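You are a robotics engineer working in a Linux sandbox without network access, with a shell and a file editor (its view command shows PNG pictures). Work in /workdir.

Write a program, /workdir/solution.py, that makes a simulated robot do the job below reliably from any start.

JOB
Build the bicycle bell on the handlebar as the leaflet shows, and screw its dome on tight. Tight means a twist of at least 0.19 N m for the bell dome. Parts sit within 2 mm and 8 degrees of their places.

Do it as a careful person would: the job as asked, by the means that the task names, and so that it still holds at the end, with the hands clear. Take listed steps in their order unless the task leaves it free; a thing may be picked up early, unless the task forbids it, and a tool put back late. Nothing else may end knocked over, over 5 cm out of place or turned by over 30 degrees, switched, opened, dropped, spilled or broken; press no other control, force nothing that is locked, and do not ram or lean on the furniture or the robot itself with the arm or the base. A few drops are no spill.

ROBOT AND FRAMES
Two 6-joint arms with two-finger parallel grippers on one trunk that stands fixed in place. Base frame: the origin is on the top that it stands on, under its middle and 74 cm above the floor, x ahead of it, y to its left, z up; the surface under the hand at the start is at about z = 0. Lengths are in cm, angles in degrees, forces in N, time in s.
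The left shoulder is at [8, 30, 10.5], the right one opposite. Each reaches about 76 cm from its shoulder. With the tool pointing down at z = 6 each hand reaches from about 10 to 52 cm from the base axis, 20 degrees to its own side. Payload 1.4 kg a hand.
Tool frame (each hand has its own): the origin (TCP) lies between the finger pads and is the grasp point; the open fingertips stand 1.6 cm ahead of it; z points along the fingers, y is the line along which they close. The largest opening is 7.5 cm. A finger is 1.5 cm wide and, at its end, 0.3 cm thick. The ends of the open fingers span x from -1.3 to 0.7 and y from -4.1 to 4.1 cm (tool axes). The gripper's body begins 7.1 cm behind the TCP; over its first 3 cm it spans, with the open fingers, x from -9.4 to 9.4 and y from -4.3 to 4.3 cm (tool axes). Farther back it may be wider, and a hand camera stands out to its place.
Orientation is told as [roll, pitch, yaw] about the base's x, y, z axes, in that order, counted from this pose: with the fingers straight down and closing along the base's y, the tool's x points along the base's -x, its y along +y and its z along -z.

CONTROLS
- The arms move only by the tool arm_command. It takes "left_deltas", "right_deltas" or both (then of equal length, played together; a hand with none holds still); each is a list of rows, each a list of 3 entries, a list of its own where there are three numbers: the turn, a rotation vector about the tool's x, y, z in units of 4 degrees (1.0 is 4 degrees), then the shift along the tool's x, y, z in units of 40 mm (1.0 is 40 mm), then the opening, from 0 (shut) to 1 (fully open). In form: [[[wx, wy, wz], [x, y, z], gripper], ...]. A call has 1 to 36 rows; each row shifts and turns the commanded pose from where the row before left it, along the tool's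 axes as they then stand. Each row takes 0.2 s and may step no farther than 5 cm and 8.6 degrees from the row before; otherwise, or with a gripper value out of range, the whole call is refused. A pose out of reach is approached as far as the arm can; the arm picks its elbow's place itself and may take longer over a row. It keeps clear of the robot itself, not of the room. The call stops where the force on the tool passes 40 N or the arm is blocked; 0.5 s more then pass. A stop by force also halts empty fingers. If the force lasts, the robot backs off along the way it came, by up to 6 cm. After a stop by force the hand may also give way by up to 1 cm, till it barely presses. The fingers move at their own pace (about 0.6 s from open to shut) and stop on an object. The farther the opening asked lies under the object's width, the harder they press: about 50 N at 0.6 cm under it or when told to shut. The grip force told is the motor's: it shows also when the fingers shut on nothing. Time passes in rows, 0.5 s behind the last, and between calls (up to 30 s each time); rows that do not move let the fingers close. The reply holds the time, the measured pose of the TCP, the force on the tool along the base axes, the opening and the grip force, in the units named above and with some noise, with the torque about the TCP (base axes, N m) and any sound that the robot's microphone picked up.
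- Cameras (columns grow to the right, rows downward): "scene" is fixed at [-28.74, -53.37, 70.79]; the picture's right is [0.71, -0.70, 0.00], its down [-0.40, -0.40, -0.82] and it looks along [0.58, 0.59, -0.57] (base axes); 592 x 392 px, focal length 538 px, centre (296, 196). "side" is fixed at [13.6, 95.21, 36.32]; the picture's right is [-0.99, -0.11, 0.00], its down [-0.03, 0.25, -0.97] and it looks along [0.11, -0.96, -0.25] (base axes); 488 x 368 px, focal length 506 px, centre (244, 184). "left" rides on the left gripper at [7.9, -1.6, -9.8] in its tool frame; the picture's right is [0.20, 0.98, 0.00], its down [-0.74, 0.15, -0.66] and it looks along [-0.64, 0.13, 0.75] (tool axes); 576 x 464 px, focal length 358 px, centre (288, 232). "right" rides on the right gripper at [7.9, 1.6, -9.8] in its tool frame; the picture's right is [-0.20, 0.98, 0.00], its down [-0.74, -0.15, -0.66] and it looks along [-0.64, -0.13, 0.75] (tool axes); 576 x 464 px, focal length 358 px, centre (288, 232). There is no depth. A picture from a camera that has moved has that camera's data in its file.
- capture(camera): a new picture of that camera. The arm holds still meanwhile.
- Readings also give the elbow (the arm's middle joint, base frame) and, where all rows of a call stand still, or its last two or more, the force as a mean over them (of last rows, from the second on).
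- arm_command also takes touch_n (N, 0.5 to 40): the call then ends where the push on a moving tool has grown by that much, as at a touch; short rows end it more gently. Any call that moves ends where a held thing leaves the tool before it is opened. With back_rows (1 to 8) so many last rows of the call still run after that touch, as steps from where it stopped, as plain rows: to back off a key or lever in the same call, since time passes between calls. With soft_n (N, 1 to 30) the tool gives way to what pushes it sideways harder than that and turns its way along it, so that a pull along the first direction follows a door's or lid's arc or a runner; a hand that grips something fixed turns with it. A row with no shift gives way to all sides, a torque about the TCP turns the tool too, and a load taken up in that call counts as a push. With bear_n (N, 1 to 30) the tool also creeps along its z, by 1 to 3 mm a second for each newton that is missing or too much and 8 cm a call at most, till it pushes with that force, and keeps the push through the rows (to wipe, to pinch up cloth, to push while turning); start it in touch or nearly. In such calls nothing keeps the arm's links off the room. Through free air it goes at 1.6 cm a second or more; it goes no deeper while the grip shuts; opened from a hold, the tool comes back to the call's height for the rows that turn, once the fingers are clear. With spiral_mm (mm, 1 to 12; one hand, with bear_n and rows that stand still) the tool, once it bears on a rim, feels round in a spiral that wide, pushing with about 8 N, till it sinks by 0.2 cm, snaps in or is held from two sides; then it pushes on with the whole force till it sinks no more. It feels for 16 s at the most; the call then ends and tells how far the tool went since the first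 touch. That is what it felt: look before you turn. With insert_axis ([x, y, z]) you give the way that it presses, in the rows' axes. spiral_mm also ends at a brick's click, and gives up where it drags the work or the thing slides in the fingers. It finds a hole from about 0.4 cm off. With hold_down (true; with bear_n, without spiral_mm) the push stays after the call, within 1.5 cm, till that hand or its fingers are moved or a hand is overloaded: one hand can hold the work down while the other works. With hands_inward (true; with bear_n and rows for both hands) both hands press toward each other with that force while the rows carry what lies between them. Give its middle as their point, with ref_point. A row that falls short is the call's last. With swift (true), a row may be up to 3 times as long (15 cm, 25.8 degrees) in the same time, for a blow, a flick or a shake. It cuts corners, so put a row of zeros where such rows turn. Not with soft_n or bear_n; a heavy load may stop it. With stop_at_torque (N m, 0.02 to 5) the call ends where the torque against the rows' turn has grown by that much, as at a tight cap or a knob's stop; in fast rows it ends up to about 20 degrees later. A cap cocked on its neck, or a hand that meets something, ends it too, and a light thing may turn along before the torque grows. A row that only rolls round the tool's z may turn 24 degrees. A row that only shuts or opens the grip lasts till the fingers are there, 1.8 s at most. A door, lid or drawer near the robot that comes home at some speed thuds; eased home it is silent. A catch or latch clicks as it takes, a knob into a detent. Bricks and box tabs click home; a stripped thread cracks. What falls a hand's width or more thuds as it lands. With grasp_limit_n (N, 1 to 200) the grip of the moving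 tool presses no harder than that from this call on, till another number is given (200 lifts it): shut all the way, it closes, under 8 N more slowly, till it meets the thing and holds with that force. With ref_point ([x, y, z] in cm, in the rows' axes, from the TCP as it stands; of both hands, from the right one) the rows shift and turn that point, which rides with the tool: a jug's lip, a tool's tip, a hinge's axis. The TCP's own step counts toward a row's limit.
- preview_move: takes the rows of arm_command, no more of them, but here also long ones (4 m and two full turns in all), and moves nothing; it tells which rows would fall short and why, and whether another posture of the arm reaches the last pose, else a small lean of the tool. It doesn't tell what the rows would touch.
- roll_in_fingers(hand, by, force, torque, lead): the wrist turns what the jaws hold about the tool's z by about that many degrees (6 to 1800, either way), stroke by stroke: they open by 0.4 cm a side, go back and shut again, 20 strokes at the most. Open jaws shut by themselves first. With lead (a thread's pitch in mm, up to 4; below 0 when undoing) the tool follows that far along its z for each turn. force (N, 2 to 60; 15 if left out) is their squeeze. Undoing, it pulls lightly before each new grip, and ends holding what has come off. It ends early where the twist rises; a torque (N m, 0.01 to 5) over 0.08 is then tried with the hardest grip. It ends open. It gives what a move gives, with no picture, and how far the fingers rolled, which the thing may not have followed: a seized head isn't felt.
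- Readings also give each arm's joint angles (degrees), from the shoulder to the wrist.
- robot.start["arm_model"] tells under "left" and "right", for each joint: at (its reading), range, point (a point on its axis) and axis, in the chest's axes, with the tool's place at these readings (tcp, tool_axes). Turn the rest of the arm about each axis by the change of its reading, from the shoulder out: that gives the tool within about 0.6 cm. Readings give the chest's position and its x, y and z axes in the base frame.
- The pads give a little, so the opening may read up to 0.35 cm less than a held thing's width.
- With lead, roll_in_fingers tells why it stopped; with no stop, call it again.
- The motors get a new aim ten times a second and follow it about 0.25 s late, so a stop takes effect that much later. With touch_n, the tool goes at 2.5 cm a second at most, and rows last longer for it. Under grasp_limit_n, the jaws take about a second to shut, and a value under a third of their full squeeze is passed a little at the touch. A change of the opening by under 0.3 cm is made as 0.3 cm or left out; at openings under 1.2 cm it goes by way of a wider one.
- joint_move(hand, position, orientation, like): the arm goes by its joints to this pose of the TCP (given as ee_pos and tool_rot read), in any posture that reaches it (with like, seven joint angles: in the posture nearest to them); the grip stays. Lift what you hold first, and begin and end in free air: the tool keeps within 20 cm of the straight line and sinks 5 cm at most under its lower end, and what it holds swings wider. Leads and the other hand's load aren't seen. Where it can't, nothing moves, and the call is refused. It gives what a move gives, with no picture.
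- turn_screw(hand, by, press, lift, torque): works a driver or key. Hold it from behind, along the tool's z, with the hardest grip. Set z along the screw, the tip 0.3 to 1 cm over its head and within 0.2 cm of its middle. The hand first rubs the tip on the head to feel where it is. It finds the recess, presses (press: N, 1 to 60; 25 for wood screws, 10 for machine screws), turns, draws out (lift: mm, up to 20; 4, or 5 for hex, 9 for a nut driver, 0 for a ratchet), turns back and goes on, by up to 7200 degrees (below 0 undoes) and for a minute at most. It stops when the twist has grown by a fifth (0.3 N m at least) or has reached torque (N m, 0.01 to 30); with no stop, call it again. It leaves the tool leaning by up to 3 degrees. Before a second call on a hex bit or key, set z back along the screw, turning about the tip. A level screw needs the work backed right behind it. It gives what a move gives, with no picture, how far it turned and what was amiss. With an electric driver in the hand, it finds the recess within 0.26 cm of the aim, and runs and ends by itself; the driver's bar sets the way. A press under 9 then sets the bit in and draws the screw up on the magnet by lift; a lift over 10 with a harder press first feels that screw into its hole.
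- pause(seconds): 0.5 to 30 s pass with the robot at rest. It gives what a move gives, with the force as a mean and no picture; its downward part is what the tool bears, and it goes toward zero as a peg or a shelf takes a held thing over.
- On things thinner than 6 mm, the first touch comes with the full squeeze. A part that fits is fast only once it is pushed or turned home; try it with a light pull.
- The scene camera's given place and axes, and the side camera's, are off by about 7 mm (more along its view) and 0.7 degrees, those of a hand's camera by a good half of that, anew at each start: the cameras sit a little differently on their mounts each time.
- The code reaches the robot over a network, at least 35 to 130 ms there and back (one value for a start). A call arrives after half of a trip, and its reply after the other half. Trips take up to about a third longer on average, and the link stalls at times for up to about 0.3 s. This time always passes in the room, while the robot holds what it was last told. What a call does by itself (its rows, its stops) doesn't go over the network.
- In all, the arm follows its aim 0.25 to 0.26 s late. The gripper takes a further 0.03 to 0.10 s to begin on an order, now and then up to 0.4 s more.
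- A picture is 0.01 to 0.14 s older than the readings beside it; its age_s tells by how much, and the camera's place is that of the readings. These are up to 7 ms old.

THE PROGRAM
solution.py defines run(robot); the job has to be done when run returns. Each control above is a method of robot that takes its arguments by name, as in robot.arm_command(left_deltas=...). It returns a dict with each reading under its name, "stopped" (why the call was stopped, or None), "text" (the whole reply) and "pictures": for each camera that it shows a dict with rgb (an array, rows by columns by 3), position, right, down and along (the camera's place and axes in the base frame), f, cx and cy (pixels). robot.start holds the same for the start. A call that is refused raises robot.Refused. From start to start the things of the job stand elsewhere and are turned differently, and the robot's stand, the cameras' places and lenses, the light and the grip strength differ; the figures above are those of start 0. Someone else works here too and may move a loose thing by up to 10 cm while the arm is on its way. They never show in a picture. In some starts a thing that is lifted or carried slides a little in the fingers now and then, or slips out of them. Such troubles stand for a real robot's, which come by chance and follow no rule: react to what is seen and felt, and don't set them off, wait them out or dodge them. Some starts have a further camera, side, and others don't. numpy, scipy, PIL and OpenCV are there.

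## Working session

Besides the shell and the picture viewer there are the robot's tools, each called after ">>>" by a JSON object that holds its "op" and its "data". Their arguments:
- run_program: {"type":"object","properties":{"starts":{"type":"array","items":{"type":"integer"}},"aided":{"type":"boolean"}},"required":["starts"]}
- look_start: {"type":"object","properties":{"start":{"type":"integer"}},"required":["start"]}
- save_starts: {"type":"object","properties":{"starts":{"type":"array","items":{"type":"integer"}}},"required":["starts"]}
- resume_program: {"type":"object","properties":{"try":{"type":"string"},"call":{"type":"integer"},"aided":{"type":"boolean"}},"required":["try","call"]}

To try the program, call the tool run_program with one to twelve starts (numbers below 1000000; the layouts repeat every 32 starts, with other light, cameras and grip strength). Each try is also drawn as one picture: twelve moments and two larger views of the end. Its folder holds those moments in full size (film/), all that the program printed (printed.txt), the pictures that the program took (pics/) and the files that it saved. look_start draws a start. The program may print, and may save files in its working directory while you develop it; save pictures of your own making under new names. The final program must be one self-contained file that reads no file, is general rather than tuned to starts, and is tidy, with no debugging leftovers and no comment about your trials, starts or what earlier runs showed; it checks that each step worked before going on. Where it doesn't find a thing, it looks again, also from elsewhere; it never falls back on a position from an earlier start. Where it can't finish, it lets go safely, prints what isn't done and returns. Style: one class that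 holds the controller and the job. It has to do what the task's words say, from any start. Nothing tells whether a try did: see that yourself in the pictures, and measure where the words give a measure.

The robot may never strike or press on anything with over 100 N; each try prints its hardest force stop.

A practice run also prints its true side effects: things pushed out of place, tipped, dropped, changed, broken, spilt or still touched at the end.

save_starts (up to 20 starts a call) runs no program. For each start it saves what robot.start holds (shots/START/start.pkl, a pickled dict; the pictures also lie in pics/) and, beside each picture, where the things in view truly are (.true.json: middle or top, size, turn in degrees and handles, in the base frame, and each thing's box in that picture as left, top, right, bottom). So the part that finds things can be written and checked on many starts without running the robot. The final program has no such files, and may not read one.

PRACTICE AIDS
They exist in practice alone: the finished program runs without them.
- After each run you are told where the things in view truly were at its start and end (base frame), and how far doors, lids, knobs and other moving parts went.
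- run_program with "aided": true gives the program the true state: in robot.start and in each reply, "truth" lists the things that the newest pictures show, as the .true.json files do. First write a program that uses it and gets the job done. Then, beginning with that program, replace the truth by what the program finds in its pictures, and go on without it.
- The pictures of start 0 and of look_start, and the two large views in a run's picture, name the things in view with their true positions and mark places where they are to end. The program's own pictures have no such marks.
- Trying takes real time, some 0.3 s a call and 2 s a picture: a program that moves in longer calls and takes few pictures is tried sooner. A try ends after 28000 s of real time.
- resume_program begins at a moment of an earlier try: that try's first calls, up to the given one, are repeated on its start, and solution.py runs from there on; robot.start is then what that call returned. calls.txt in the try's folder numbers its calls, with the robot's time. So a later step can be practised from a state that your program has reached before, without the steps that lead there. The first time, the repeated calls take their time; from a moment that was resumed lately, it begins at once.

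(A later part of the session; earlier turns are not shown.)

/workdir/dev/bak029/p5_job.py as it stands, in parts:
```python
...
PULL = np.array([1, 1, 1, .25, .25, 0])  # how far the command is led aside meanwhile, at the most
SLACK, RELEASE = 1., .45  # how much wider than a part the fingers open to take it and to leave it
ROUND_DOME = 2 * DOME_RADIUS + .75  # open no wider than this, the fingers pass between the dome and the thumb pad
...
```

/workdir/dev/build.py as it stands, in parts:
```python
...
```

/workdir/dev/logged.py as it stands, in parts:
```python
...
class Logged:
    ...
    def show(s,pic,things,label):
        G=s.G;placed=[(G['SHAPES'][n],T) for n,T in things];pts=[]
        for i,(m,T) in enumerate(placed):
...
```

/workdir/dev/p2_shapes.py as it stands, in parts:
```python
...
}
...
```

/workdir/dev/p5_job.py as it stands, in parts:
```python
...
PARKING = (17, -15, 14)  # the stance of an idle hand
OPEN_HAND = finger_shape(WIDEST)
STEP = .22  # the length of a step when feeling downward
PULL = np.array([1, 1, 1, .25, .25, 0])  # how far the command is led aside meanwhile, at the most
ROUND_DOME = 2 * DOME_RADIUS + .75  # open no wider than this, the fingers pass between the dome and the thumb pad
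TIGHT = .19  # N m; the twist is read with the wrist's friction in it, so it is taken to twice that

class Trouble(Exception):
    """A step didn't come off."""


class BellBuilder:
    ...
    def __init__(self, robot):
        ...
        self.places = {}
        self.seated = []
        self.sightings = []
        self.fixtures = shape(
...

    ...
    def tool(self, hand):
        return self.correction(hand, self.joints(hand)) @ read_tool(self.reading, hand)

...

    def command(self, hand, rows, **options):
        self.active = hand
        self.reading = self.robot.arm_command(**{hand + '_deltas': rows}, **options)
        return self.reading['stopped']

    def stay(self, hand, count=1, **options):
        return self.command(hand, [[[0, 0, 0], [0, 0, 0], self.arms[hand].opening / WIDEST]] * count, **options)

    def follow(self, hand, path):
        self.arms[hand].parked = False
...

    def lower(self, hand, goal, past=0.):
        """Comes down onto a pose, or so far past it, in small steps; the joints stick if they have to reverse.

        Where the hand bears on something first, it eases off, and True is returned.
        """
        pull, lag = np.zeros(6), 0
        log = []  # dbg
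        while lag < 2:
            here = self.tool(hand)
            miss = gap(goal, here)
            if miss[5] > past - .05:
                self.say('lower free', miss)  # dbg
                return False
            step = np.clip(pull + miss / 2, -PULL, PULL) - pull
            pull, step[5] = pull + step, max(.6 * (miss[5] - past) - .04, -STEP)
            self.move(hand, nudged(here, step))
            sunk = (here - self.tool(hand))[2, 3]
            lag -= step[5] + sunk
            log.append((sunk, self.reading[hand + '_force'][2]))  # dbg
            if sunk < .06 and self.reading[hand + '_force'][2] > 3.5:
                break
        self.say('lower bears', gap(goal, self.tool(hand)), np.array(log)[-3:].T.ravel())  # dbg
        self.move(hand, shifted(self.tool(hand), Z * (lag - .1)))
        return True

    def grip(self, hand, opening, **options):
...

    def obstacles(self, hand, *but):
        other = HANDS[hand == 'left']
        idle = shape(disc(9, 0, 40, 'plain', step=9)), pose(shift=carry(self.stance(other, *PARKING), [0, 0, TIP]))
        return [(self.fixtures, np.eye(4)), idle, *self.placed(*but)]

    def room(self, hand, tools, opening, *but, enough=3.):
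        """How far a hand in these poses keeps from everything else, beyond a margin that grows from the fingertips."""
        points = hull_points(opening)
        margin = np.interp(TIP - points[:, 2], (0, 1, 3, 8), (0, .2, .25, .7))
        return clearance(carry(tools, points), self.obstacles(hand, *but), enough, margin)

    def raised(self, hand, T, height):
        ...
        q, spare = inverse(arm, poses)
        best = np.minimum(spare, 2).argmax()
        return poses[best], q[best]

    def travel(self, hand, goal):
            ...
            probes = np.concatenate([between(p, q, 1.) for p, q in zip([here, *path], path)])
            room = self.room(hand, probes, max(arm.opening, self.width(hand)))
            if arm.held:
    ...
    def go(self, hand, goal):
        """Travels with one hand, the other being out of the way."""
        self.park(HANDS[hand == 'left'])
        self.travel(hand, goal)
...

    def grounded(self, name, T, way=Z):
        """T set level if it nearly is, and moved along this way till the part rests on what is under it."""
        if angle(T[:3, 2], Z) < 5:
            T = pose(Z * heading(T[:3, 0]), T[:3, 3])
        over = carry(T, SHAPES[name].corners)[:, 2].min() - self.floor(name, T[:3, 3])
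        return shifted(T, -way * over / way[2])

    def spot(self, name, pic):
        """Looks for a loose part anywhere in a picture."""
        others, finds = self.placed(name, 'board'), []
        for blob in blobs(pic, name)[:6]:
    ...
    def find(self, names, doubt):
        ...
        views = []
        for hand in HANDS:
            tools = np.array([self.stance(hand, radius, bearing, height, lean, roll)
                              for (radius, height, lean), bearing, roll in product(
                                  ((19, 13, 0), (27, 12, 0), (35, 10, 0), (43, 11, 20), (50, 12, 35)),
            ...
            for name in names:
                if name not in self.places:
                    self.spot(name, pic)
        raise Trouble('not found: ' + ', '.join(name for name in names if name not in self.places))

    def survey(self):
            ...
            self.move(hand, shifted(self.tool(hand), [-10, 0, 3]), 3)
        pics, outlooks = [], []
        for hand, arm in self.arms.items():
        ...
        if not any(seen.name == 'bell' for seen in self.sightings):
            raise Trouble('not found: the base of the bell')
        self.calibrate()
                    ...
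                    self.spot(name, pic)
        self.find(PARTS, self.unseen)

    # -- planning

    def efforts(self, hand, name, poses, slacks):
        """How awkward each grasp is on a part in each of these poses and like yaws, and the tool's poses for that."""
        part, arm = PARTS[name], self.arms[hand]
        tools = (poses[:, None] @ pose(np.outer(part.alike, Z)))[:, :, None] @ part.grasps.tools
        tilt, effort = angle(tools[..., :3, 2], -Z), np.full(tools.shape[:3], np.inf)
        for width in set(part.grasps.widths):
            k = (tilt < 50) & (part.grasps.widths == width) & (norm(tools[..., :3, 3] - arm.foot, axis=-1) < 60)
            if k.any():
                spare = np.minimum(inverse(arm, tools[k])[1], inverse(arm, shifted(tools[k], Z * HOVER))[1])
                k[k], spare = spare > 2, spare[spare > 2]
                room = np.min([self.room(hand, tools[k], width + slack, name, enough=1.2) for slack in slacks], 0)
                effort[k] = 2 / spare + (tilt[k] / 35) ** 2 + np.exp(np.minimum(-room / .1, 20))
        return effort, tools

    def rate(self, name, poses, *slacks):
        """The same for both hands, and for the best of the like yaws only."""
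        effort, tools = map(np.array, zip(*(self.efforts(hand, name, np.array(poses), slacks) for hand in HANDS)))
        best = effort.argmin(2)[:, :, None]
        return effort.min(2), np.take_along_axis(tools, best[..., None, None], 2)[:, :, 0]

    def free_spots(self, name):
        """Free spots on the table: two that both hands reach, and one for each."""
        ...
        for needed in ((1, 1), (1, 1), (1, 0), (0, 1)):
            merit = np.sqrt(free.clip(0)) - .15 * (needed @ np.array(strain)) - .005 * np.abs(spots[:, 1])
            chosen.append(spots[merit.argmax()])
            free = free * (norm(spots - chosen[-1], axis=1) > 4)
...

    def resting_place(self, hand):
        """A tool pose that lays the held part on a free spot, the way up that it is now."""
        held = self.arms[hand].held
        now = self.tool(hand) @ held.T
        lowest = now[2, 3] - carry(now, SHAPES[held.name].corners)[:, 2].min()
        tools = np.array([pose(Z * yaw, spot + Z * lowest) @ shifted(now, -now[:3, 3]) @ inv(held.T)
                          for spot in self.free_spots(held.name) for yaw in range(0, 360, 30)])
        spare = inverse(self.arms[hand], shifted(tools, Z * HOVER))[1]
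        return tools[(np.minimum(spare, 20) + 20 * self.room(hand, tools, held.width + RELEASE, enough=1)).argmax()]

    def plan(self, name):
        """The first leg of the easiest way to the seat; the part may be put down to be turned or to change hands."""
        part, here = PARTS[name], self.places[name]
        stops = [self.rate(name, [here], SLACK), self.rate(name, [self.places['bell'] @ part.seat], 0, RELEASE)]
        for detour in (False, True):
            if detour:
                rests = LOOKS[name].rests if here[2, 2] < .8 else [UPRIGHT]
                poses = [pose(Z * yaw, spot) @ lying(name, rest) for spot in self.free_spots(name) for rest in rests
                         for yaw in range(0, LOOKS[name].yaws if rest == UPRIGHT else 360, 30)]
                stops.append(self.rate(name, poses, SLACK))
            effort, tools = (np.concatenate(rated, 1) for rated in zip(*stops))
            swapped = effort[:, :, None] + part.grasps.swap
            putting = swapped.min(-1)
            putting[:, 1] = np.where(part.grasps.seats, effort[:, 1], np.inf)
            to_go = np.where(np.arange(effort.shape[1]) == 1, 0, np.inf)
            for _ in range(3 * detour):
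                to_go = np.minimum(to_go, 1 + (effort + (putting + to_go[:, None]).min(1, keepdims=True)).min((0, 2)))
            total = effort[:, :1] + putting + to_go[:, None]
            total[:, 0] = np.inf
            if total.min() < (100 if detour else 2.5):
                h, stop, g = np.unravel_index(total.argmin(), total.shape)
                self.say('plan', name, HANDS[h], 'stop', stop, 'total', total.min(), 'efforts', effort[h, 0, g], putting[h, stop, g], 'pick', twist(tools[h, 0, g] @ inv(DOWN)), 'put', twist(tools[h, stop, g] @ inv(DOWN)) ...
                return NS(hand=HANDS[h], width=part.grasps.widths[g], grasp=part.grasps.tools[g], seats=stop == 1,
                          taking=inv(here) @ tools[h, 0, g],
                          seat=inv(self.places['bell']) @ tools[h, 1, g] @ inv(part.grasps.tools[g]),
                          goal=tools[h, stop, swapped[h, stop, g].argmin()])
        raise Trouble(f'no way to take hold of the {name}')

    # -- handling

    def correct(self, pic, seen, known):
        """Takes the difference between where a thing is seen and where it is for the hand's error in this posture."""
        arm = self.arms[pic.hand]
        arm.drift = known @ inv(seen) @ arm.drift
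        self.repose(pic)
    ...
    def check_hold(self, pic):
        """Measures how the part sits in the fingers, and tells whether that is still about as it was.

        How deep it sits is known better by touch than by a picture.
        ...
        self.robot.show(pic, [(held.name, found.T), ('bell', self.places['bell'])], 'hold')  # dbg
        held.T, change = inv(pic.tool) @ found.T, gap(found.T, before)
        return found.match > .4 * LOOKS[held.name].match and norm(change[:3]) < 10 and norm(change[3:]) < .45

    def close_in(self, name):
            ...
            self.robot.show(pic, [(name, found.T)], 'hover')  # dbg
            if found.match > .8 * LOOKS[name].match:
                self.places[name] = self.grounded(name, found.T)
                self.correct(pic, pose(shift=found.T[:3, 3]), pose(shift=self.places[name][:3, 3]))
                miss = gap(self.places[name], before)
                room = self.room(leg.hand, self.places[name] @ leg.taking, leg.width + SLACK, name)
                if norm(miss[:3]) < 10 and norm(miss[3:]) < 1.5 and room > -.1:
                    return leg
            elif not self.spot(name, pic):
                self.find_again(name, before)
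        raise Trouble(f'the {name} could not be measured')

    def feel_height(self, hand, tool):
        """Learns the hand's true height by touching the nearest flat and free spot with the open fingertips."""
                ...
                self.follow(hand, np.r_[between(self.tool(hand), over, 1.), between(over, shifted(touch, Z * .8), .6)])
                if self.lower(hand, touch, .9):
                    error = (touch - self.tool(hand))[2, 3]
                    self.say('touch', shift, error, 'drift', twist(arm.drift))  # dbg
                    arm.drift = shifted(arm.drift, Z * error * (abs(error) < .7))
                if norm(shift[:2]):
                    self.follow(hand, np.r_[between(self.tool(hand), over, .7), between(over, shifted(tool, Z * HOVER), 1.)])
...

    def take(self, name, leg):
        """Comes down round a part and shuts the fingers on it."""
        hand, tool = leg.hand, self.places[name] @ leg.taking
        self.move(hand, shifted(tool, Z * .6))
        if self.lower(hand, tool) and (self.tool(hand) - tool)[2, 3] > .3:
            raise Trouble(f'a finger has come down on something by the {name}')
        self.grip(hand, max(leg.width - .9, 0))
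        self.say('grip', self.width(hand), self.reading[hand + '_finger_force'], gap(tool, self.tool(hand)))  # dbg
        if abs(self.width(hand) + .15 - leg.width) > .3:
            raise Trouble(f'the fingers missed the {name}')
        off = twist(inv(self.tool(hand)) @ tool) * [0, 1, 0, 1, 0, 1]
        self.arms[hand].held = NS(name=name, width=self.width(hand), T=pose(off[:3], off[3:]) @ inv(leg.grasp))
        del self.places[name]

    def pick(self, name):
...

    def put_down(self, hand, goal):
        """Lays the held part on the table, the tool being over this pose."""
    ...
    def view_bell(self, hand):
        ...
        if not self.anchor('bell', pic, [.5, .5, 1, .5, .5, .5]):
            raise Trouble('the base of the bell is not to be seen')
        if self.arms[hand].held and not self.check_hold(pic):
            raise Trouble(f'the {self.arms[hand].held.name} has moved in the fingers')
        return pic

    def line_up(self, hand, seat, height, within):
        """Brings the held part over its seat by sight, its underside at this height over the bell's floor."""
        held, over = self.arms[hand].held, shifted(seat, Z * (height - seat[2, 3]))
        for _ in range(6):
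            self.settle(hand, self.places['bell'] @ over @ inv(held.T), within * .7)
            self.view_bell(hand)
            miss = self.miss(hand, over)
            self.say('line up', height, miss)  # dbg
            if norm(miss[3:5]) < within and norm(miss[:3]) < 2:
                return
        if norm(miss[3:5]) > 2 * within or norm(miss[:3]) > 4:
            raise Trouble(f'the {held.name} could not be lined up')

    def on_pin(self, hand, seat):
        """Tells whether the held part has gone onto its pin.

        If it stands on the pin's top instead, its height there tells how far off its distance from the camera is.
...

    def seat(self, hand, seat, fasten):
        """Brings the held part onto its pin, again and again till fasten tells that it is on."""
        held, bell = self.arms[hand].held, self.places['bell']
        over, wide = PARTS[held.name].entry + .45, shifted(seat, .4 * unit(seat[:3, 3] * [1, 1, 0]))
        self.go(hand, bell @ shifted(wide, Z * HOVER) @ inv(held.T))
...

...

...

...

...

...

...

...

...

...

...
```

```bash
cd /workdir/dev; cat > /tmp/e.py <<'E'
from ed import *
meth('''
def partner(hand):
    return HANDS[hand == 'left']
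''',after='read_tool',k=4)
sub(5,'''    """A step didn't come off."""
''','''    """A step didn't come off, and may be tried again."""


class Failure(Exception):
    """The job can't be finished."""
''')
sub(5,"OPEN_HAND = finger_shape(WIDEST)\n","OPEN_HAND, IDLE_ARM = finger_shape(WIDEST), shape(disc(9, 0, 40, 'plain', step=9))\nAPART = 6  # how far from the meeting a hand begins and ends a hand-over\n")
sub(5,"        self.seated = []\n","        self.last_known = np.eye(4)\n        self.seated = []\n")
meth('''
    def command(self, hand, rows, **options):
        self.active = hand
        try:
            self.reading = self.robot.arm_command(**{hand + '_deltas': rows}, **options)
        except self.robot.Refused as refusal:
            raise Trouble(f'a move was refused: {refusal}')
        return self.reading['stopped']
''')
meth('''
    def follow(self, hand, path, **options):
        """Moves through these poses. A stop is a trouble, unless an option asks for it: then True is returned."""
        self.arms[hand].parked = False
        while len(path):
            path = np.r_[between(self.tool(hand), path[0], 4.), path[1:]]
            stopped, path = self.command(hand, self.rows(hand, path[:36]), **options), path[36:]
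            if stopped and options:
                return True
            if stopped:
                raise Trouble(stopped)
''')
meth('''
    def lower(self, hand, goal, past=0.):
        """Comes down onto a pose, or so far past it, in small steps; the joints stick if they have to reverse.

        Where the hand bears on something first, it eases off. Returns how high over the pose it got to.
        """
        pull, lag = np.zeros(6), 0
        while lag < 2:
            here = self.tool(hand)
            miss = gap(goal, here)
            if miss[5] > past - .05:
                self.say('lower free', miss)  # dbg
                return -miss[5]
            step = np.clip(pull + miss / 2, -PULL, PULL) - pull
            pull, step[5] = pull + step, max(.6 * (miss[5] - past) - .04, -STEP)
            self.move(hand, nudged(here, step))
            sunk = (here - self.tool(hand))[2, 3]
            lag -= step[5] + sunk
            if sunk < .06 and self.reading[hand + '_force'][2] > 3.5:
                break
        here = self.tool(hand)
        self.say('lower bears', gap(goal, here), lag, self.reading[hand + '_force'][2])  # dbg
        self.move(hand, shifted(here, Z * np.clip(lag - .1, 0, .7)))
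        return (here - goal)[2, 3]
''')
meth('''
    def obstacles(self, hand, *but):
        """What a hand has to keep clear of; the other one will be parked, unless it holds a part."""
        other = partner(hand)
        beside = (whole_hand(self.tool(other), self.width(other)) if self.arms[other].held else
                  [(IDLE_ARM, pose(shift=carry(self.stance(other, *PARKING), Z * TIP)))])
        return [(self.fixtures, np.eye(4)), *beside, *self.placed(*but)]
''')
meth('''
    def room(self, hand, tools, opening, *but, enough=3.):
        return hand_room(tools, opening, self.obstacles(hand, *but), enough)
''')
meth('''
    def can_hold(self, hand, place):
        """Tells whether the hand can bring its part to this place, as it holds it now."""
        arm = self.arms[hand]
        tool = place @ inv(arm.held.T)
        return inverse(arm, tool)[1] > 1 and self.room(hand, tool, arm.held.width + .15, enough=1) > -.25
''',after='room')
sub(5,"""        best = np.minimum(spare, 2).argmax()
        return poses[best], q[best]""","""        best = np.minimum(spare, 2).argmax()
        return (poses[best], q[best]) if spare[best] > -1 else (T, inverse(arm, T)[0])""")
sub(5,"self.park(HANDS[hand == 'left'])","self.park(partner(hand))")
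sub(5,"""            room = self.room(hand, probes, max(arm.opening, self.width(hand)))""","""            room = self.room(hand, probes, max(arm.opening, self.width(hand)))""")
meth('''
    def grounded(self, name, T, way=Z):
        """T set straight if it is near a way that the part may lie, and moved along this way till it rests."""
        for rest in LOOKS[name].rests:
            up = T[:3, :3] @ lying(name, rest)[2, :3]
            if angle(up, Z) < 5:
                T = nudged(T, np.r_[np.degrees(np.cross(up, Z)), 0, 0, 0])
        over = carry(T, SHAPES[name].corners)[:, 2].min() - self.floor(name, T[:3, 3])
        return shifted(T, -way * over / way[2])
''')
meth('''
    def spot(self, name, pic, rests=None, least=0.):
        """Looks for a loose part anywhere in a picture; its edges have to match better than the least."""
        others, finds = self.placed(name, 'board'), []
        for blob in blobs(pic, name)[:6]:
            if not hidden([(self.fixtures, np.eye(4)), *others], pic.T[:3, 3], blob.spot[None] + Z * .3, .25)[0]:
                finds += [search(name, pic, blob, rest, self.floor(name, blob.spot), [4, 4, 15, 2, 2, .4], others)
                          for rest in rests or LOOKS[name].rests]
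                best = max(finds, key=merit)
                self.say('   rests', name, np.array([merit(f) for f in finds]), least)  # dbg
                if merit(best) > max(LOOKS[name].match, least):
                    self.places[name] = self.grounded(name, best.T, best.T[:3, 3] - pic.T[:3, 3])
                    self.say('spotted', name, best.match, best.share, twist(best.T))  # dbg
                    return True
''')
meth('''
def merit(found):
    return found.match * np.sqrt(found.share)
''',after='fit',k=3)
sub(5,"""                if name not in self.places:
                    self.spot(name, pic)
        raise Trouble('not found: ' + ', '.join(name for name in names if name not in self.places))
""","""                if name not in self.places:
                    self.spot(name, pic)
""")
sub(5,"""        for hand in HANDS:
            self.move(hand, shifted(self.tool(hand), [-10, 0, 3]), 3)
        pics, outlooks""","""        pics, outlooks""")
sub(5,"raise Trouble('not found: the base of the bell')","raise Trouble('the base of the bell is not to be seen')")
sub(5,"        self.find(PARTS, self.unseen)\n","        self.find(PARTS, self.unseen)\n        return True\n")
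sub(5,"""            merit = np.sqrt(free.clip(0)) - .15 * (needed @ np.array(strain)) - .005 * np.abs(spots[:, 1])
            chosen.append(spots[merit.argmax()])""","""            ease = np.sqrt(free.clip(0)) - .15 * (needed @ np.array(strain)) - .005 * np.abs(spots[:, 1])
            chosen.append(spots[ease.argmax()])""")
meth('''
    def resting_place(self, hand):
        """A free spot for the held part, which lies upright there if the grasp allows."""
        arm, name = self.arms[hand], self.arms[hand].held.name
        spins = pose(np.outer(PARTS[name].alike, Z))
        lays = np.concatenate([lying(name, rest) @ spins for rest in LOOKS[name].rests])
        lay = lays[np.maximum(angle((lays @ inv(arm.held.T))[:, :3, 2], -Z), 38).argmin()]
        places = np.array([pose(Z * yaw, spot) @ lay for spot in self.free_spots(name) for yaw in range(0, 360, 15)])
        tools = places @ inv(arm.held.T)
        spare = np.minimum(inverse(arm, tools)[1], inverse(arm, shifted(tools, Z * HOVER))[1])
        room = self.room(hand, tools, arm.held.width + RELEASE, enough=1)
        return places[(np.minimum(spare, 12) + 20 * room + np.repeat((4, 4, 0, 0), len(places) // 4)).argmax()]
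''')
meth('''
    def plan(self, name):
        """The first leg of the easiest way to the seat.

        The part may be put down to be taken anew, or handed over in the air to be turned upright.
        """
        part = PARTS[name]
        stops = [self.places[name], self.places['bell'] @ part.seat]
        ratings = [self.rate(name, stops[:1], SLACK), self.rate(name, stops[1:], 0, RELEASE)]
        for detour in (False, True):
            if detour:
                stops += [pose(Z * yaw, spot) for spot in self.free_spots(name)
                          for yaw in range(0, LOOKS[name].yaws, 30)]
                ratings.append(self.rate(name, stops[2:], SLACK))
            effort, places = (np.concatenate(rated, 1) for rated in zip(*ratings))
            effort[:, 1, ~part.grasps.seats] = np.inf
            to_go = np.where(np.arange(len(stops)) == 1, 0, np.inf)
            for _ in range(3 * detour):
                to_go = np.minimum(to_go, 1 + (effort + (effort + to_go[:, None]).min(1, keepdims=True)).min((0, 2)))
            total = effort[:, :1] + effort + to_go[:, None]
            total[:, 0] = np.inf
            if total.min() < 2.5:
                break
        for h, g in zip(*np.unravel_index(effort[:, 0].argsort(axis=None)[:40], effort[:, 0].shape)):
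            if effort[h, 0, g] + 5 < total.min():
                handing = takeovers(name, part.grasps.tools[g], part.grasps.widths[g])[2]
                total[h, 0, g] = effort[h, 0, g] + 5 + np.sort(handing)[:5].mean()
        if total.min() > 100:
            raise Trouble(f'there is no way to take hold of the {name}')
        h, stop, g = np.unravel_index(total.argmin(), total.shape)
        self.say('plan', name, HANDS[h], 'stop', stop, 'total', total.min(), 'efforts', effort[h, 0, g], effort[h, stop, g], 'pick', twist(places[h, 0, g] @ part.grasps.tools[g] @ inv(DOWN)), 'put', twist(places[h, stop, g] @ part.grasps.tools[g] @ inv(DOWN)), 'w', part.grasps.widths[g])  # dbg
        return NS(hand=HANDS[h], width=part.grasps.widths[g], grasp=part.grasps.tools[g], goal=places[h, stop, g],
                  taking=inv(stops[0]) @ places[h, 0, g] @ part.grasps.tools[g], hands_over=stop == 0, seats=stop == 1)
''')
meth('''
    def efforts(self, hand, name, poses, slacks):
        """How awkward each grasp is on a part in each of these poses and like yaws."""
        part, arm = PARTS[name], self.arms[hand]
        tools = (poses[:, None] @ pose(np.outer(part.alike, Z)))[:, :, None] @ part.grasps.tools
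        tilt, effort = angle(tools[..., :3, 2], -Z), np.full(tools.shape[:3], np.inf)
        for width in set(part.grasps.widths):
            k = (tilt < 45) & (part.grasps.widths == width) & (norm(tools[..., :3, 3] - arm.foot, axis=-1) < 60)
            if k.any():
                spare = np.minimum(inverse(arm, tools[k])[1], inverse(arm, shifted(tools[k], Z * HOVER))[1])
                k[k], spare = spare > 2, spare[spare > 2]
                room = np.min([self.room(hand, tools[k], width + slack, name, enough=1.2) for slack in slacks], 0)
                effort[k] = 2 / spare + (tilt[k] / 35) ** 2 + np.exp(np.minimum(-room / .1, 20))
        return effort
''')
meth('''
    def rate(self, name, poses, *slacks):
        """The same for both hands and the best of the like yaws, and the part's poses in that yaw."""
        poses = np.array(poses)
        effort = np.array([self.efforts(hand, name, poses, slacks) for hand in HANDS])
        return effort.min(2), poses[:, None] @ pose(np.multiply.outer(np.take(PARTS[name].alike, effort.argmin(2)), Z))
''')
meth('''
    def meeting(self, giver):
        """Where the other hand can take the held part over: its pose in the air, the grasp and the width."""
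        held, taker, count = self.arms[giver].held, partner(giver), 40000
        grasps, widths, effort = takeovers(held.name, inv(held.T), held.width)
        eyes, points = (grasps @ self.arms[taker].mount)[:, :3, 3], SHAPES[held.name].points[::20]
        giving = [(finger_shape(held.width), inv(held.T))]
        effort += [3 * hidden(giving, eye, points, 0).mean() for eye in eyes]
        dice = np.random.default_rng(0)
        k = dice.choice(np.flatnonzero(effort < effort.min() + 1), count)
        places = pose(Rotation.from_quat(dice.normal(size=(count, 4))).as_rotvec(degrees=True),
                      dice.uniform((14, -20, 5), (42, 20, 24), (count, 3)))
        tools = {giver: places @ inv(held.T), taker: places @ grasps[k]}
        from_bell = norm(places[:, :2, 3] - self.places['bell'][:2, 3], axis=1)
        effort = effort[k] + places[:, 2, 3] / 8 + 2 * ramp(from_bell, 9, 3)
        for hand, T in tools.items():
            effort[(T[:, 2, 2] > .2) | (angle(T[:, :3, 2], places[:, :3, 3] - self.arms[hand].foot) > 110)] = np.inf
        for (hand, T), back in product(tools.items(), (0, APART)):
            free = np.isfinite(effort)
            spare = inverse(self.arms[hand], backed(T[free], back))[1]
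            effort[free] += np.where(spare > 6, 6 / spare, np.inf)
        for (hand, T), back in product(tools.items(), (0, APART)):
            free = np.isfinite(effort)
            room = hand_room(backed(T[free], back), 4, [(self.fixtures, np.eye(4)), *self.placed()])
            effort[free] += np.exp(np.minimum((1.5 - room) / .4, 20))
        for i in np.flatnonzero(effort < 100):
            eye = carry(places[i], eyes[k[i]])
            behind = eye + 4 * (places[i, :3, 3] - eye)
            effort[i] += 1.5 * hidden([(SHAPES['leaflet'], self.places['leaflet'])], eye, behind[None], 1)[0]
        best = effort.argmin()
        self.say('meeting', (effort < 100).sum(), effort[best], places[best, :3, 3], *[(h, T[best, :3, 2].round(1), T[best, :3, 0].round(1)) for h, T in tools.items()], widths[k[best]])  # dbg
        if effort[best] > 100:
            raise Trouble(f'the {held.name} cannot be handed over')
        return places[best], grasps[k[best]], widths[k[best]]
''',after='plan')
sub(5,'''        """Measures how the part sits in the fingers, and tells whether that is still about as it was.
''','''        """Measures how the part sits in the fingers, and tells whether it is to be seen there.
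''')
sub(5,"""        held.T, change = inv(pic.tool) @ found.T, gap(found.T, before)
        return found.match > .4 * LOOKS[held.name].match and norm(change[:3]) < 10 and norm(change[3:]) < .45""",
"""        held.T = inv(pic.tool) @ found.T
        return found.match > .4 * LOOKS[held.name].match""")
sub(5,"""            if found.match > .8 * LOOKS[name].match:
                self.places[name] = self.grounded(name, found.T)
                self.correct(pic, pose(shift=found.T[:3, 3]), pose(shift=self.places[name][:3, 3]))
                miss = gap(self.places[name], before)
                room = self.room(leg.hand, self.places[name] @ leg.taking, leg.width + SLACK, name)
                if norm(miss[:3]) < 10 and norm(miss[3:]) < 1.5 and room > -.1:
                    return leg
            elif not self.spot(name, pic):
                self.find_again(name, before)
""","""            others = [rest for rest in LOOKS[name].rests if angle(lying(name, rest)[2, :3], found.T[2, :3]) > 20]
            if found.match < .8 * LOOKS[name].match:
                if not self.spot(name, pic):
                    raise Trouble(f'the {name} is no longer where it was')
            elif not self.spot(name, pic, others, merit(found) + .03):
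                self.places[name] = self.grounded(name, found.T)
                self.correct(pic, pose(shift=found.T[:3, 3]), pose(shift=self.places[name][:3, 3]))
                miss = gap(self.places[name], before)
                room = self.room(leg.hand, self.places[name] @ leg.taking, leg.width + SLACK, name)
                if norm(miss[:3]) < 10 and norm(miss[3:]) < 1.5 and room > -.1:
                    return leg
""")
sub(5,"""                if self.lower(hand, touch, .9):
                    error = (touch - self.tool(hand))[2, 3]
                    self.say('touch', shift, error, 'drift', twist(arm.drift))  # dbg
                    arm.drift = shifted(arm.drift, Z * error * (abs(error) < .7))
""","""                error = -self.lower(hand, touch, .9)
                self.say('touch', shift, error, 'drift', twist(arm.drift))  # dbg
                arm.drift = shifted(arm.drift, Z * error * (abs(error) < .8))
""")
meth('''
    def pinch(self, hand, width):
        """Shuts the fingers, and tells whether they have met something of this width."""
        self.grip(hand, max(width - .9, 0))
        self.say('grip', self.width(hand), self.reading[hand + '_finger_force'])  # dbg
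        return abs(self.width(hand) + .15 - width) < .3
''',after='feel_height')
meth('''
    def take(self, name, leg):
        """Comes down round a part and shuts the fingers on it."""
        hand, tool = leg.hand, self.places[name] @ leg.taking
        self.move(hand, shifted(tool, Z * .6))
        if self.lower(hand, tool) > .3:
            raise Trouble(f'a finger has come down on something by the {name}')
        if not self.pinch(hand, leg.width):
            raise Trouble(f'the fingers missed the {name}')
        off = twist(inv(self.tool(hand)) @ tool) * [0, 1, 0, 1, 0, 1]
        self.say('off', off)  # dbg
        self.arms[hand].held = NS(name=name, width=self.width(hand), T=pose(off[:3], off[3:]) @ inv(leg.grasp))
        del self.places[name]
''')
meth('''
    def find_again(self, name):
        """Looks for a part that is missing, first where it was last known to be."""
        bell, last = self.places['bell'], self.last_known[:3, 3]
        if norm(last[:2] - bell[:2, 3]) < 5 and last[2] > TABLE_TO_FLOOR - 1:
            self.places[name] = bell @ PARTS[name].seat
            if self.view_part(name):
                return
            del self.places[name]
        self.find([name], .02 + np.exp(-norm((self.table - last)[:, :2], axis=1) / 7))
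        if name not in self.places:
            raise Failure(f'the {name} is nowhere to be seen')
''')
meth('''
    def put_down(self, hand, place):
        """Lays the held part at this place on the table."""
        held = self.arms[hand].held
        goal = place @ inv(held.T)
        self.go(hand, shifted(goal, Z * HOVER))
        self.check_hold(self.look(hand))
        if self.can_hold(hand, place):
            goal = place @ inv(held.T)
        goal = shifted(goal, -Z * carry(goal @ held.T, SHAPES[held.name].corners)[:, 2].min())
        self.move(hand, shifted(goal, Z * .8))
        self.lower(hand, goal, 1.)
        self.let_go(hand)
        self.places[held.name] = self.grounded(held.name, self.places[held.name])
''')
meth('''
    def view_partner(self, hand):
        """Corrects the hand's place by a picture of the other hand and of the part that it holds."""
        pic, other = self.look(hand), partner(hand)
        held, tool, fingers = self.arms[other].held, self.tool(other), finger_shape(self.width(other))
        body, place = in_hand(SHAPES[held.name]), tool @ held.T
        found = max((fit(fingers, T, pic, [.7, .7, .7, .4, .4, .4], reaches, [(body, place)], tool)
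                     for T in (tool, slide(fingers, tool, pic, 24, [(body, place)])[1])
                     for reaches in (WIDE, (18, 13) + WIDE)), key=lambda found: found.match)
        self.say('partner', found.match, found.share, gap(found.T, tool))  # dbg
        if found.match > .35:
            self.correct(pic, found.T, tool)
        found = measure(body, pic, place, [1, 1, 1, .1, .1, .1], [3, 3, 3, .3, .3, .3], [(fingers, tool)])
        self.say('offered', found.note[:2], found.share, gap(found.T, place))  # dbg
        self.robot.show(pic, [(held.name, found.T), (fingers, tool)], 'offered')  # dbg
        if found.match > .7 * LOOKS[held.name].match:
            self.correct(pic, found.T, place)
''',after='put_down')
meth('''
    def hand_over(self, giver):
        """Passes the held part to the other hand, which lays it down upright."""
        taker, held = partner(giver), self.arms[giver].held
        self.check_hold(self.look(giver))
        place, grasp, width = self.meeting(giver)
        self.go(giver, place @ inv(held.T))
        self.check_hold(self.look(giver))
        place = self.tool(giver) @ held.T
        self.arms[taker].opening = min(width + SLACK, WIDEST)
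        self.travel(taker, backed(place @ grasp, APART))
        for back in (HOVER, 1.8):
            self.settle(taker, backed(place @ grasp, back), .1, 2)
            self.view_partner(taker)
        self.robot.snapshot(self)  # dbg
        for back in (0, -.3):
            self.settle(taker, backed(place @ grasp, back), .1, 3)
            self.robot.capture(camera=taker)  # dbg
            if self.pinch(taker, width):
                break
            self.grip(taker, width + SLACK)
        else:
            raise Trouble(f'the other hand missed the {held.name}')
        self.arms[taker].held = NS(name=held.name, width=self.width(taker), T=inv(self.tool(taker)) @ self.tool(giver) @ held.T)
        self.arms[giver].held = None
        self.grip(giver, held.width + .15 + RELEASE)
        self.move(giver, backed(self.tool(giver), APART), .7)
        self.put_down(taker, self.resting_place(taker))
''',after='view_partner')
sub(5,"raise Trouble(f'the {self.arms[hand].held.name} has moved in the fingers')","raise Trouble(f'the {self.arms[hand].held.name} is not to be seen in the fingers')")
meth('''
    def line_up(self, hand, seat, height, within):
        """Brings the held part over its seat by sight, its underside at this height over the bell's floor."""
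        held, over = self.arms[hand].held, shifted(seat, Z * (height - seat[2, 3]))
        for _ in range(4):
            if not self.can_hold(hand, self.places['bell'] @ seat):
                raise Trouble(f'the {held.name} has turned too far in the fingers')
            self.settle(hand, self.places['bell'] @ over @ inv(held.T), within * .7)
            self.view_bell(hand)
            miss = self.miss(hand, over)
            self.say('line up', height, miss)  # dbg
            if norm(miss[3:5]) < within and norm(miss[:3]) < 2:
                return
        if norm(miss[3:5]) > within + .25 or norm(miss[:3]) > 5:
            raise Trouble(f'the {held.name} could not be lined up')
''')
meth('''
    def seat(self, hand, seat, fasten):
        """Brings the held part onto its pin, again and again till fasten tells that it is on."""
        held, bell = self.arms[hand].held, self.places['bell']
        over, wide = PARTS[held.name].entry + .45, shifted(seat, .4 * unit(seat[:3, 3] * [1, 1, 0]))
        self.go(hand, bell @ shifted(wide, Z * HOVER) @ inv(held.T))
        self.view_bell(hand)
        self.line_up(hand, wide, POST_TOP + .6, .2)
        self.move(hand, bell @ shifted(wide, Z * (over + .15 - seat[2, 3])) @ inv(held.T), .5)
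        for aside in (0, 0, .1, -.1, 0, .17, -.17):  # along the tool's x, of which its camera tells least
            aim = shifted(seat, aside * (seat @ inv(held.T))[:3, 0] * [1, 1, 0])
            self.line_up(hand, aim, over, .07)
            self.robot.snapshot(self)  # dbg
            self.lower(hand, bell @ aim @ inv(held.T), .5)
            if fasten():
                return
            self.move(hand, shifted(self.tool(hand), Z * (self.miss(hand, seat)[5] + over + .3 - seat[2, 3])), .5)
        raise Trouble(f'the {held.name} would not go on')
''')
sub(5,"""        self.view_bell(hand)
        self.line_up(hand, wide""","""        self.line_up(hand, wide""")
sub(5,"""            if found:
                return found
        raise Trouble(f'the {name} is not on its pin')
""","""            if found:
                return found
""")
sub(5,"""        found = self.inspect(name, self.view_bell(self.active))
        if found:""","""        pic = self.look(self.active)
        found = self.anchor('bell', pic, [.5, .5, 1, .5, .5, .5]) and self.inspect(name, pic)
        if found:""")
meth('''
    def take_seated(self, name, hand, taking, width):
        """Takes hold of a part that is on its pin."""
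        tool = self.places[name] @ taking
        self.arms[hand].opening = width + NEAR
        self.go(hand, shifted(tool, Z * HOVER))
        for height in (HOVER, 1.5):
            self.settle(hand, shifted(tool, Z * height), .08)
            self.view_bell(hand)
        self.take(name, NS(hand=hand, taking=taking, grasp=taking, width=width))
''',after='view_part')
meth('''
    def reseat(self, name, seat):
        """Turns a part that is on its pin to its place, and lets it down."""
        part, here = PARTS[name], self.places[name]
        effort = np.array([self.efforts(hand, name, np.array([here, seat]), (0, NEAR)).max(0) for hand in HANDS])
        h, spin, g = np.unravel_index(effort.argmin(), effort.shape)
        hand, taking = HANDS[h], pose(Z * part.alike[spin]) @ part.grasps.tools[g]
        self.say('reseat', name, hand, effort.min(), twist(here @ taking @ inv(DOWN)), part.grasps.widths[g])  # dbg
        if effort.min() > 30:
            raise Trouble(f'there is no room to set the {name} right')
        self.take_seated(name, hand, taking, part.grasps.widths[g])
        held, level = self.arms[hand].held, shifted(seat, Z * (here - seat)[2, 3])
        try:
            self.follow(hand, between(here, level, 1., 3.) @ inv(held.T))
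            self.lower(hand, seat @ inv(held.T))
        finally:
            self.let_go(hand)
''')
meth('''
    def set_right(self, name):
        """Makes sure that a part sits down on its seat and points the right way."""
        for _ in range(4):
            found = self.view_part(name)
            if not found:
                raise Trouble(f'the {name} is not on its pin')
            if abs(found.turn) < 3.5 and found.height < .17:
                return True
            self.reseat(name, found.seat)
        raise Trouble(f'the {name} does not stay in its place')
''')
meth('''
    def fit_on(self, leg):
        """Puts the held part on its pin and leaves it there."""
        seat = inv(self.places['bell']) @ leg.goal
        self.seat(leg.hand, seat, lambda: self.on_pin(leg.hand, seat))
        self.let_go(leg.hand)
        self.robot.snapshot(self)  # dbg
''')
meth('''
    def stroke(self, hand):
        """The hand's poses on the dome, clockwise, over the longest arc that it can turn."""
        arm, dome = self.arms[hand], PARTS['dome']
        tools = self.places['bell'] @ pose(np.outer(range(360, -360, -7), Z)) @ dome.seat @ dome.grasps.tools[0]
        spare = np.minimum(inverse(arm, tools)[1], inverse(arm, shifted(tools, Z * HOVER))[1])
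        free = (spare > 4) & (self.room(hand, tools, 2 * DOME_RADIUS + NEAR, *PARTS) > 0)
        return max(np.split(tools, np.flatnonzero(~free)), key=len)[1:]
''')
sub(5,"""        self.command(hand, self.rows(hand, self.round_post(hand, 7 * np.arange(1, min(len(stroke), 15)))),
                     bear_n=7, stop_at_torque=.3)""","""        self.follow(hand, self.round_post(hand, 7 * np.arange(1, min(len(stroke), 15))), bear_n=7, stop_at_torque=.3)""")
sub(5,"self.command(hand, self.rows(hand, self.round_post(hand, [1.5] * 4)))","self.follow(hand, self.round_post(hand, [1.5] * 4))")
sub(5,"self.grip(hand, ROUND_DOME)\n        self.follow","self.grip(hand, 2 * DOME_RADIUS + NEAR)\n        self.follow")
sub(5,"ROUND_DOME = 2 * DOME_RADIUS + .75  # open no wider than this, the fingers pass between the dome and the thumb pad\n","")
sub(4,"SLACK, RELEASE = 1., .45  # how much wider than a part the fingers open to take it and to leave it","SLACK, NEAR, RELEASE = 1., .75, .45  # how much wider than a part the fingers open: to take it, on the bell, to leave it")
drop('screw_on');drop('free_hand');drop('install');drop('build')
sub(5,"    # -- the job\n\n","") if "    # -- the job\n\n" in open(path(5)).read() else None
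s=open(path(5)).read();a=s.index("\n\n\ndef run(robot)");s=s[:a].replace("\n\n    # -- the job","").rstrip()+'''

    def set_dome_on(self, hand):
        """Sets the held dome on the post, and starts its thread."""
        stroke = self.stroke(hand)
        seat = inv(self.places['bell']) @ stroke[0] @ inv(PARTS['dome'].grasps.tools[0])
        self.seat(hand, seat, lambda: self.start_thread(hand, stroke))

    def retake_dome(self):
        """Takes hold of the dome on the post, and makes sure that its thread has taken. Returns the hand."""
        hand = max(HANDS, key=lambda hand: len(self.stroke(hand)))
        stroke = self.stroke(hand)
        self.take_seated('dome', hand, inv(self.places['dome']) @ stroke[0], 2 * DOME_RADIUS)
        if not self.start_thread(hand, stroke):
            raise Trouble('the dome is not on its thread')
        return hand

    def screw_tight(self, hand):
        """Screws the started dome down, stroke by stroke, and leaves it."""
        self.arms[hand].held, self.places['dome'] = None, self.places['bell'] @ PARTS['dome'].seat
        self.robot.snapshot(self)  # dbg
        stroke = self.stroke(hand)
        turned = 7 * self.along(hand, stroke)
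        while turned < 6 * 360:
            self.grip_anew(hand, stroke)
            stopped = self.follow(hand, stroke[1:], stop_at_torque=.18)
            turned += 7 * max(self.along(hand, stroke), 10)
            self.say('stroke', turned, self.reading[hand + '_force'], self.reading[hand + '_wrist_torque'])  # dbg
            if stopped:
                self.grip_anew(hand, stroke)
                if self.tighten(hand):
                    self.grip(hand, 2 * DOME_RADIUS + NEAR)
                    self.move(hand, shifted(self.tool(hand), Z * HOVER), .7)
                    return True
        raise Trouble('the dome does not get tight')

    # -- the job

    def is_on_pin(self, name):
        off = gap(self.places[name], self.places['bell'] @ PARTS[name].seat)
        return norm(off[3:5]) < .3 and abs(off[5]) < PARTS[name].entry and self.places[name][2, 2] > .95

    def advance(self, name):
        """Takes a part one leg nearer to its seat, and tells whether it is now in place."""
        try:
            self.robot.snapshot(self)  # dbg
            if name not in self.places:
                self.find_again(name)
            if self.is_on_pin(name):
                return self.screw_tight(self.retake_dome()) if name == 'dome' else self.set_right(name)
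            leg = self.pick(name)
            if leg.hands_over:
                self.hand_over(leg.hand)
            elif not leg.seats:
                self.put_down(leg.hand, leg.goal)
            elif name == 'dome':
                self.set_dome_on(leg.hand)
                return self.screw_tight(leg.hand)
            else:
                self.fit_on(leg)
                return self.set_right(name)
        except Trouble:
            self.last_known = self.places.pop(name, self.tool(self.active))
            raise

    def free_hands(self):
        """Draws the hands out of the work, and lays down what one of them still holds."""
        for hand, arm in sorted(self.arms.items(), key=lambda item: bool(item[1].held)):
            if arm.held and abs(self.width(hand) - arm.held.width) > .3:
                arm.held = None
            if not arm.parked:
                if not arm.held:
                    self.grip(hand, self.width(hand) + .15 + RELEASE)
                tool = self.tool(hand)
                up = self.raised(hand, tool, min(tool[2, 3] + HOVER, 14))[0]
                self.move(hand, backed(tool, HOVER) if self.arms[partner(hand)].held else up, .7)
            if arm.held:
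                self.put_down(hand, self.resting_place(hand))

    def persist(self, tries, step, *arguments):
        """Repeats a step till it tells that it is through; after a trouble the hands are freed first."""
        troubled = False
        for _ in range(tries):
            try:
                if troubled:
                    self.free_hands()
                    troubled = False
                if step(*arguments):
                    return True
            except Trouble as trouble:
                self.say('TROUBLE', trouble)  # dbg
                troubled = True
        return False

    def assemble(self):
        if not self.places:  # dbg
            for hand in HANDS:  # dedent
                self.move(hand, shifted(self.tool(hand), [-10, 0, 3]), 3)  # dedent
            if not self.persist(2, self.survey):  # dedent
                raise Failure('the base of the bell was not found')  # dedent
        for name in list(PARTS)[len(self.seated):]:
            if not self.persist(12, self.advance, name):
                raise Failure(f'the {name} could not be put on')
            self.seated.append(name)
            if name in ('bridge', 'dome') and not self.persist(2, self.set_right, 'lever'):
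                print(f'After the {name}, the lever may not point the right way.')
                self.persist(2, self.withdraw)

    def withdraw(self):
        self.free_hands()
        for hand in sorted(HANDS, key=lambda hand: hand != self.active):
            self.park(hand)
        return True

    def build(self):
        try:
            self.assemble()
        except (Failure, Trouble) as failure:
            print(f'Stopped: {failure}. Not done: {", ".join(name for name in PARTS if name not in self.seated)}.')
        self.persist(3, self.withdraw)
'''+s[a:]
open(path(5),'w').write(s)
s=open('logged.py').read().replace("placed=[(G['SHAPES'][n],T) for n,T in things]","placed=[(G['SHAPES'][n] if isinstance(n,str) else n,T) for n,T in things]")
open('logged.py','w').write(s)
E
./py /tmp/e.py && grep -n "def \|# -- " p5_job.py | awk '{printf "%s ", $3 $2}' | cut -c1-2500; cat t12.py >/dev/null; python build.py
```

```text
__init__(self,def say(self,def --# joints(self,def width(self,def correction(self,def tool(self,def rows(self,def command(self,def stay(self,def follow(self,def move(self,def settle(self,def lower(self,def grip(self,def placed(self,def obstacles(self,def room(self,def can_hold(self,def raised(self,def travel(self,def stance(self,def park(self,def go(self,def --# look(self,def repose(self,def sight(self,def calibrate(self):def misses(unknown):def floor(self,def grounded(self,def spot(self,def in_view(self,def find(self,def survey(self):def --# efforts(self,def rate(self,def free_spots(self,def resting_place(self,def plan(self,def meeting(self,def --# correct(self,def anchor(self,def check_hold(self,def close_in(self,def feel_height(self,def pinch(self,def take(self,def pick(self,def find_again(self,def let_go(self,def put_down(self,def view_partner(self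,def hand_over(self,def miss(self,def view_bell(self,def line_up(self,def on_pin(self,def seat(self,def inspect(self,def view_part(self,def take_seated(self,def reseat(self,def set_right(self,def fit_on(self,def --# stroke(self,def round_post(self,def is_fast(self,def start_thread(self,def along(self,def grip_anew(self,def tighten(self,def set_dome_on(self,def retake_dome(self):def screw_tight(self,def --# is_on_pin(self,def advance(self,def free_hands(self):def persist(self,def assemble(self):def withdraw(self):def build(self):def run(robot): 
1623 lines
```

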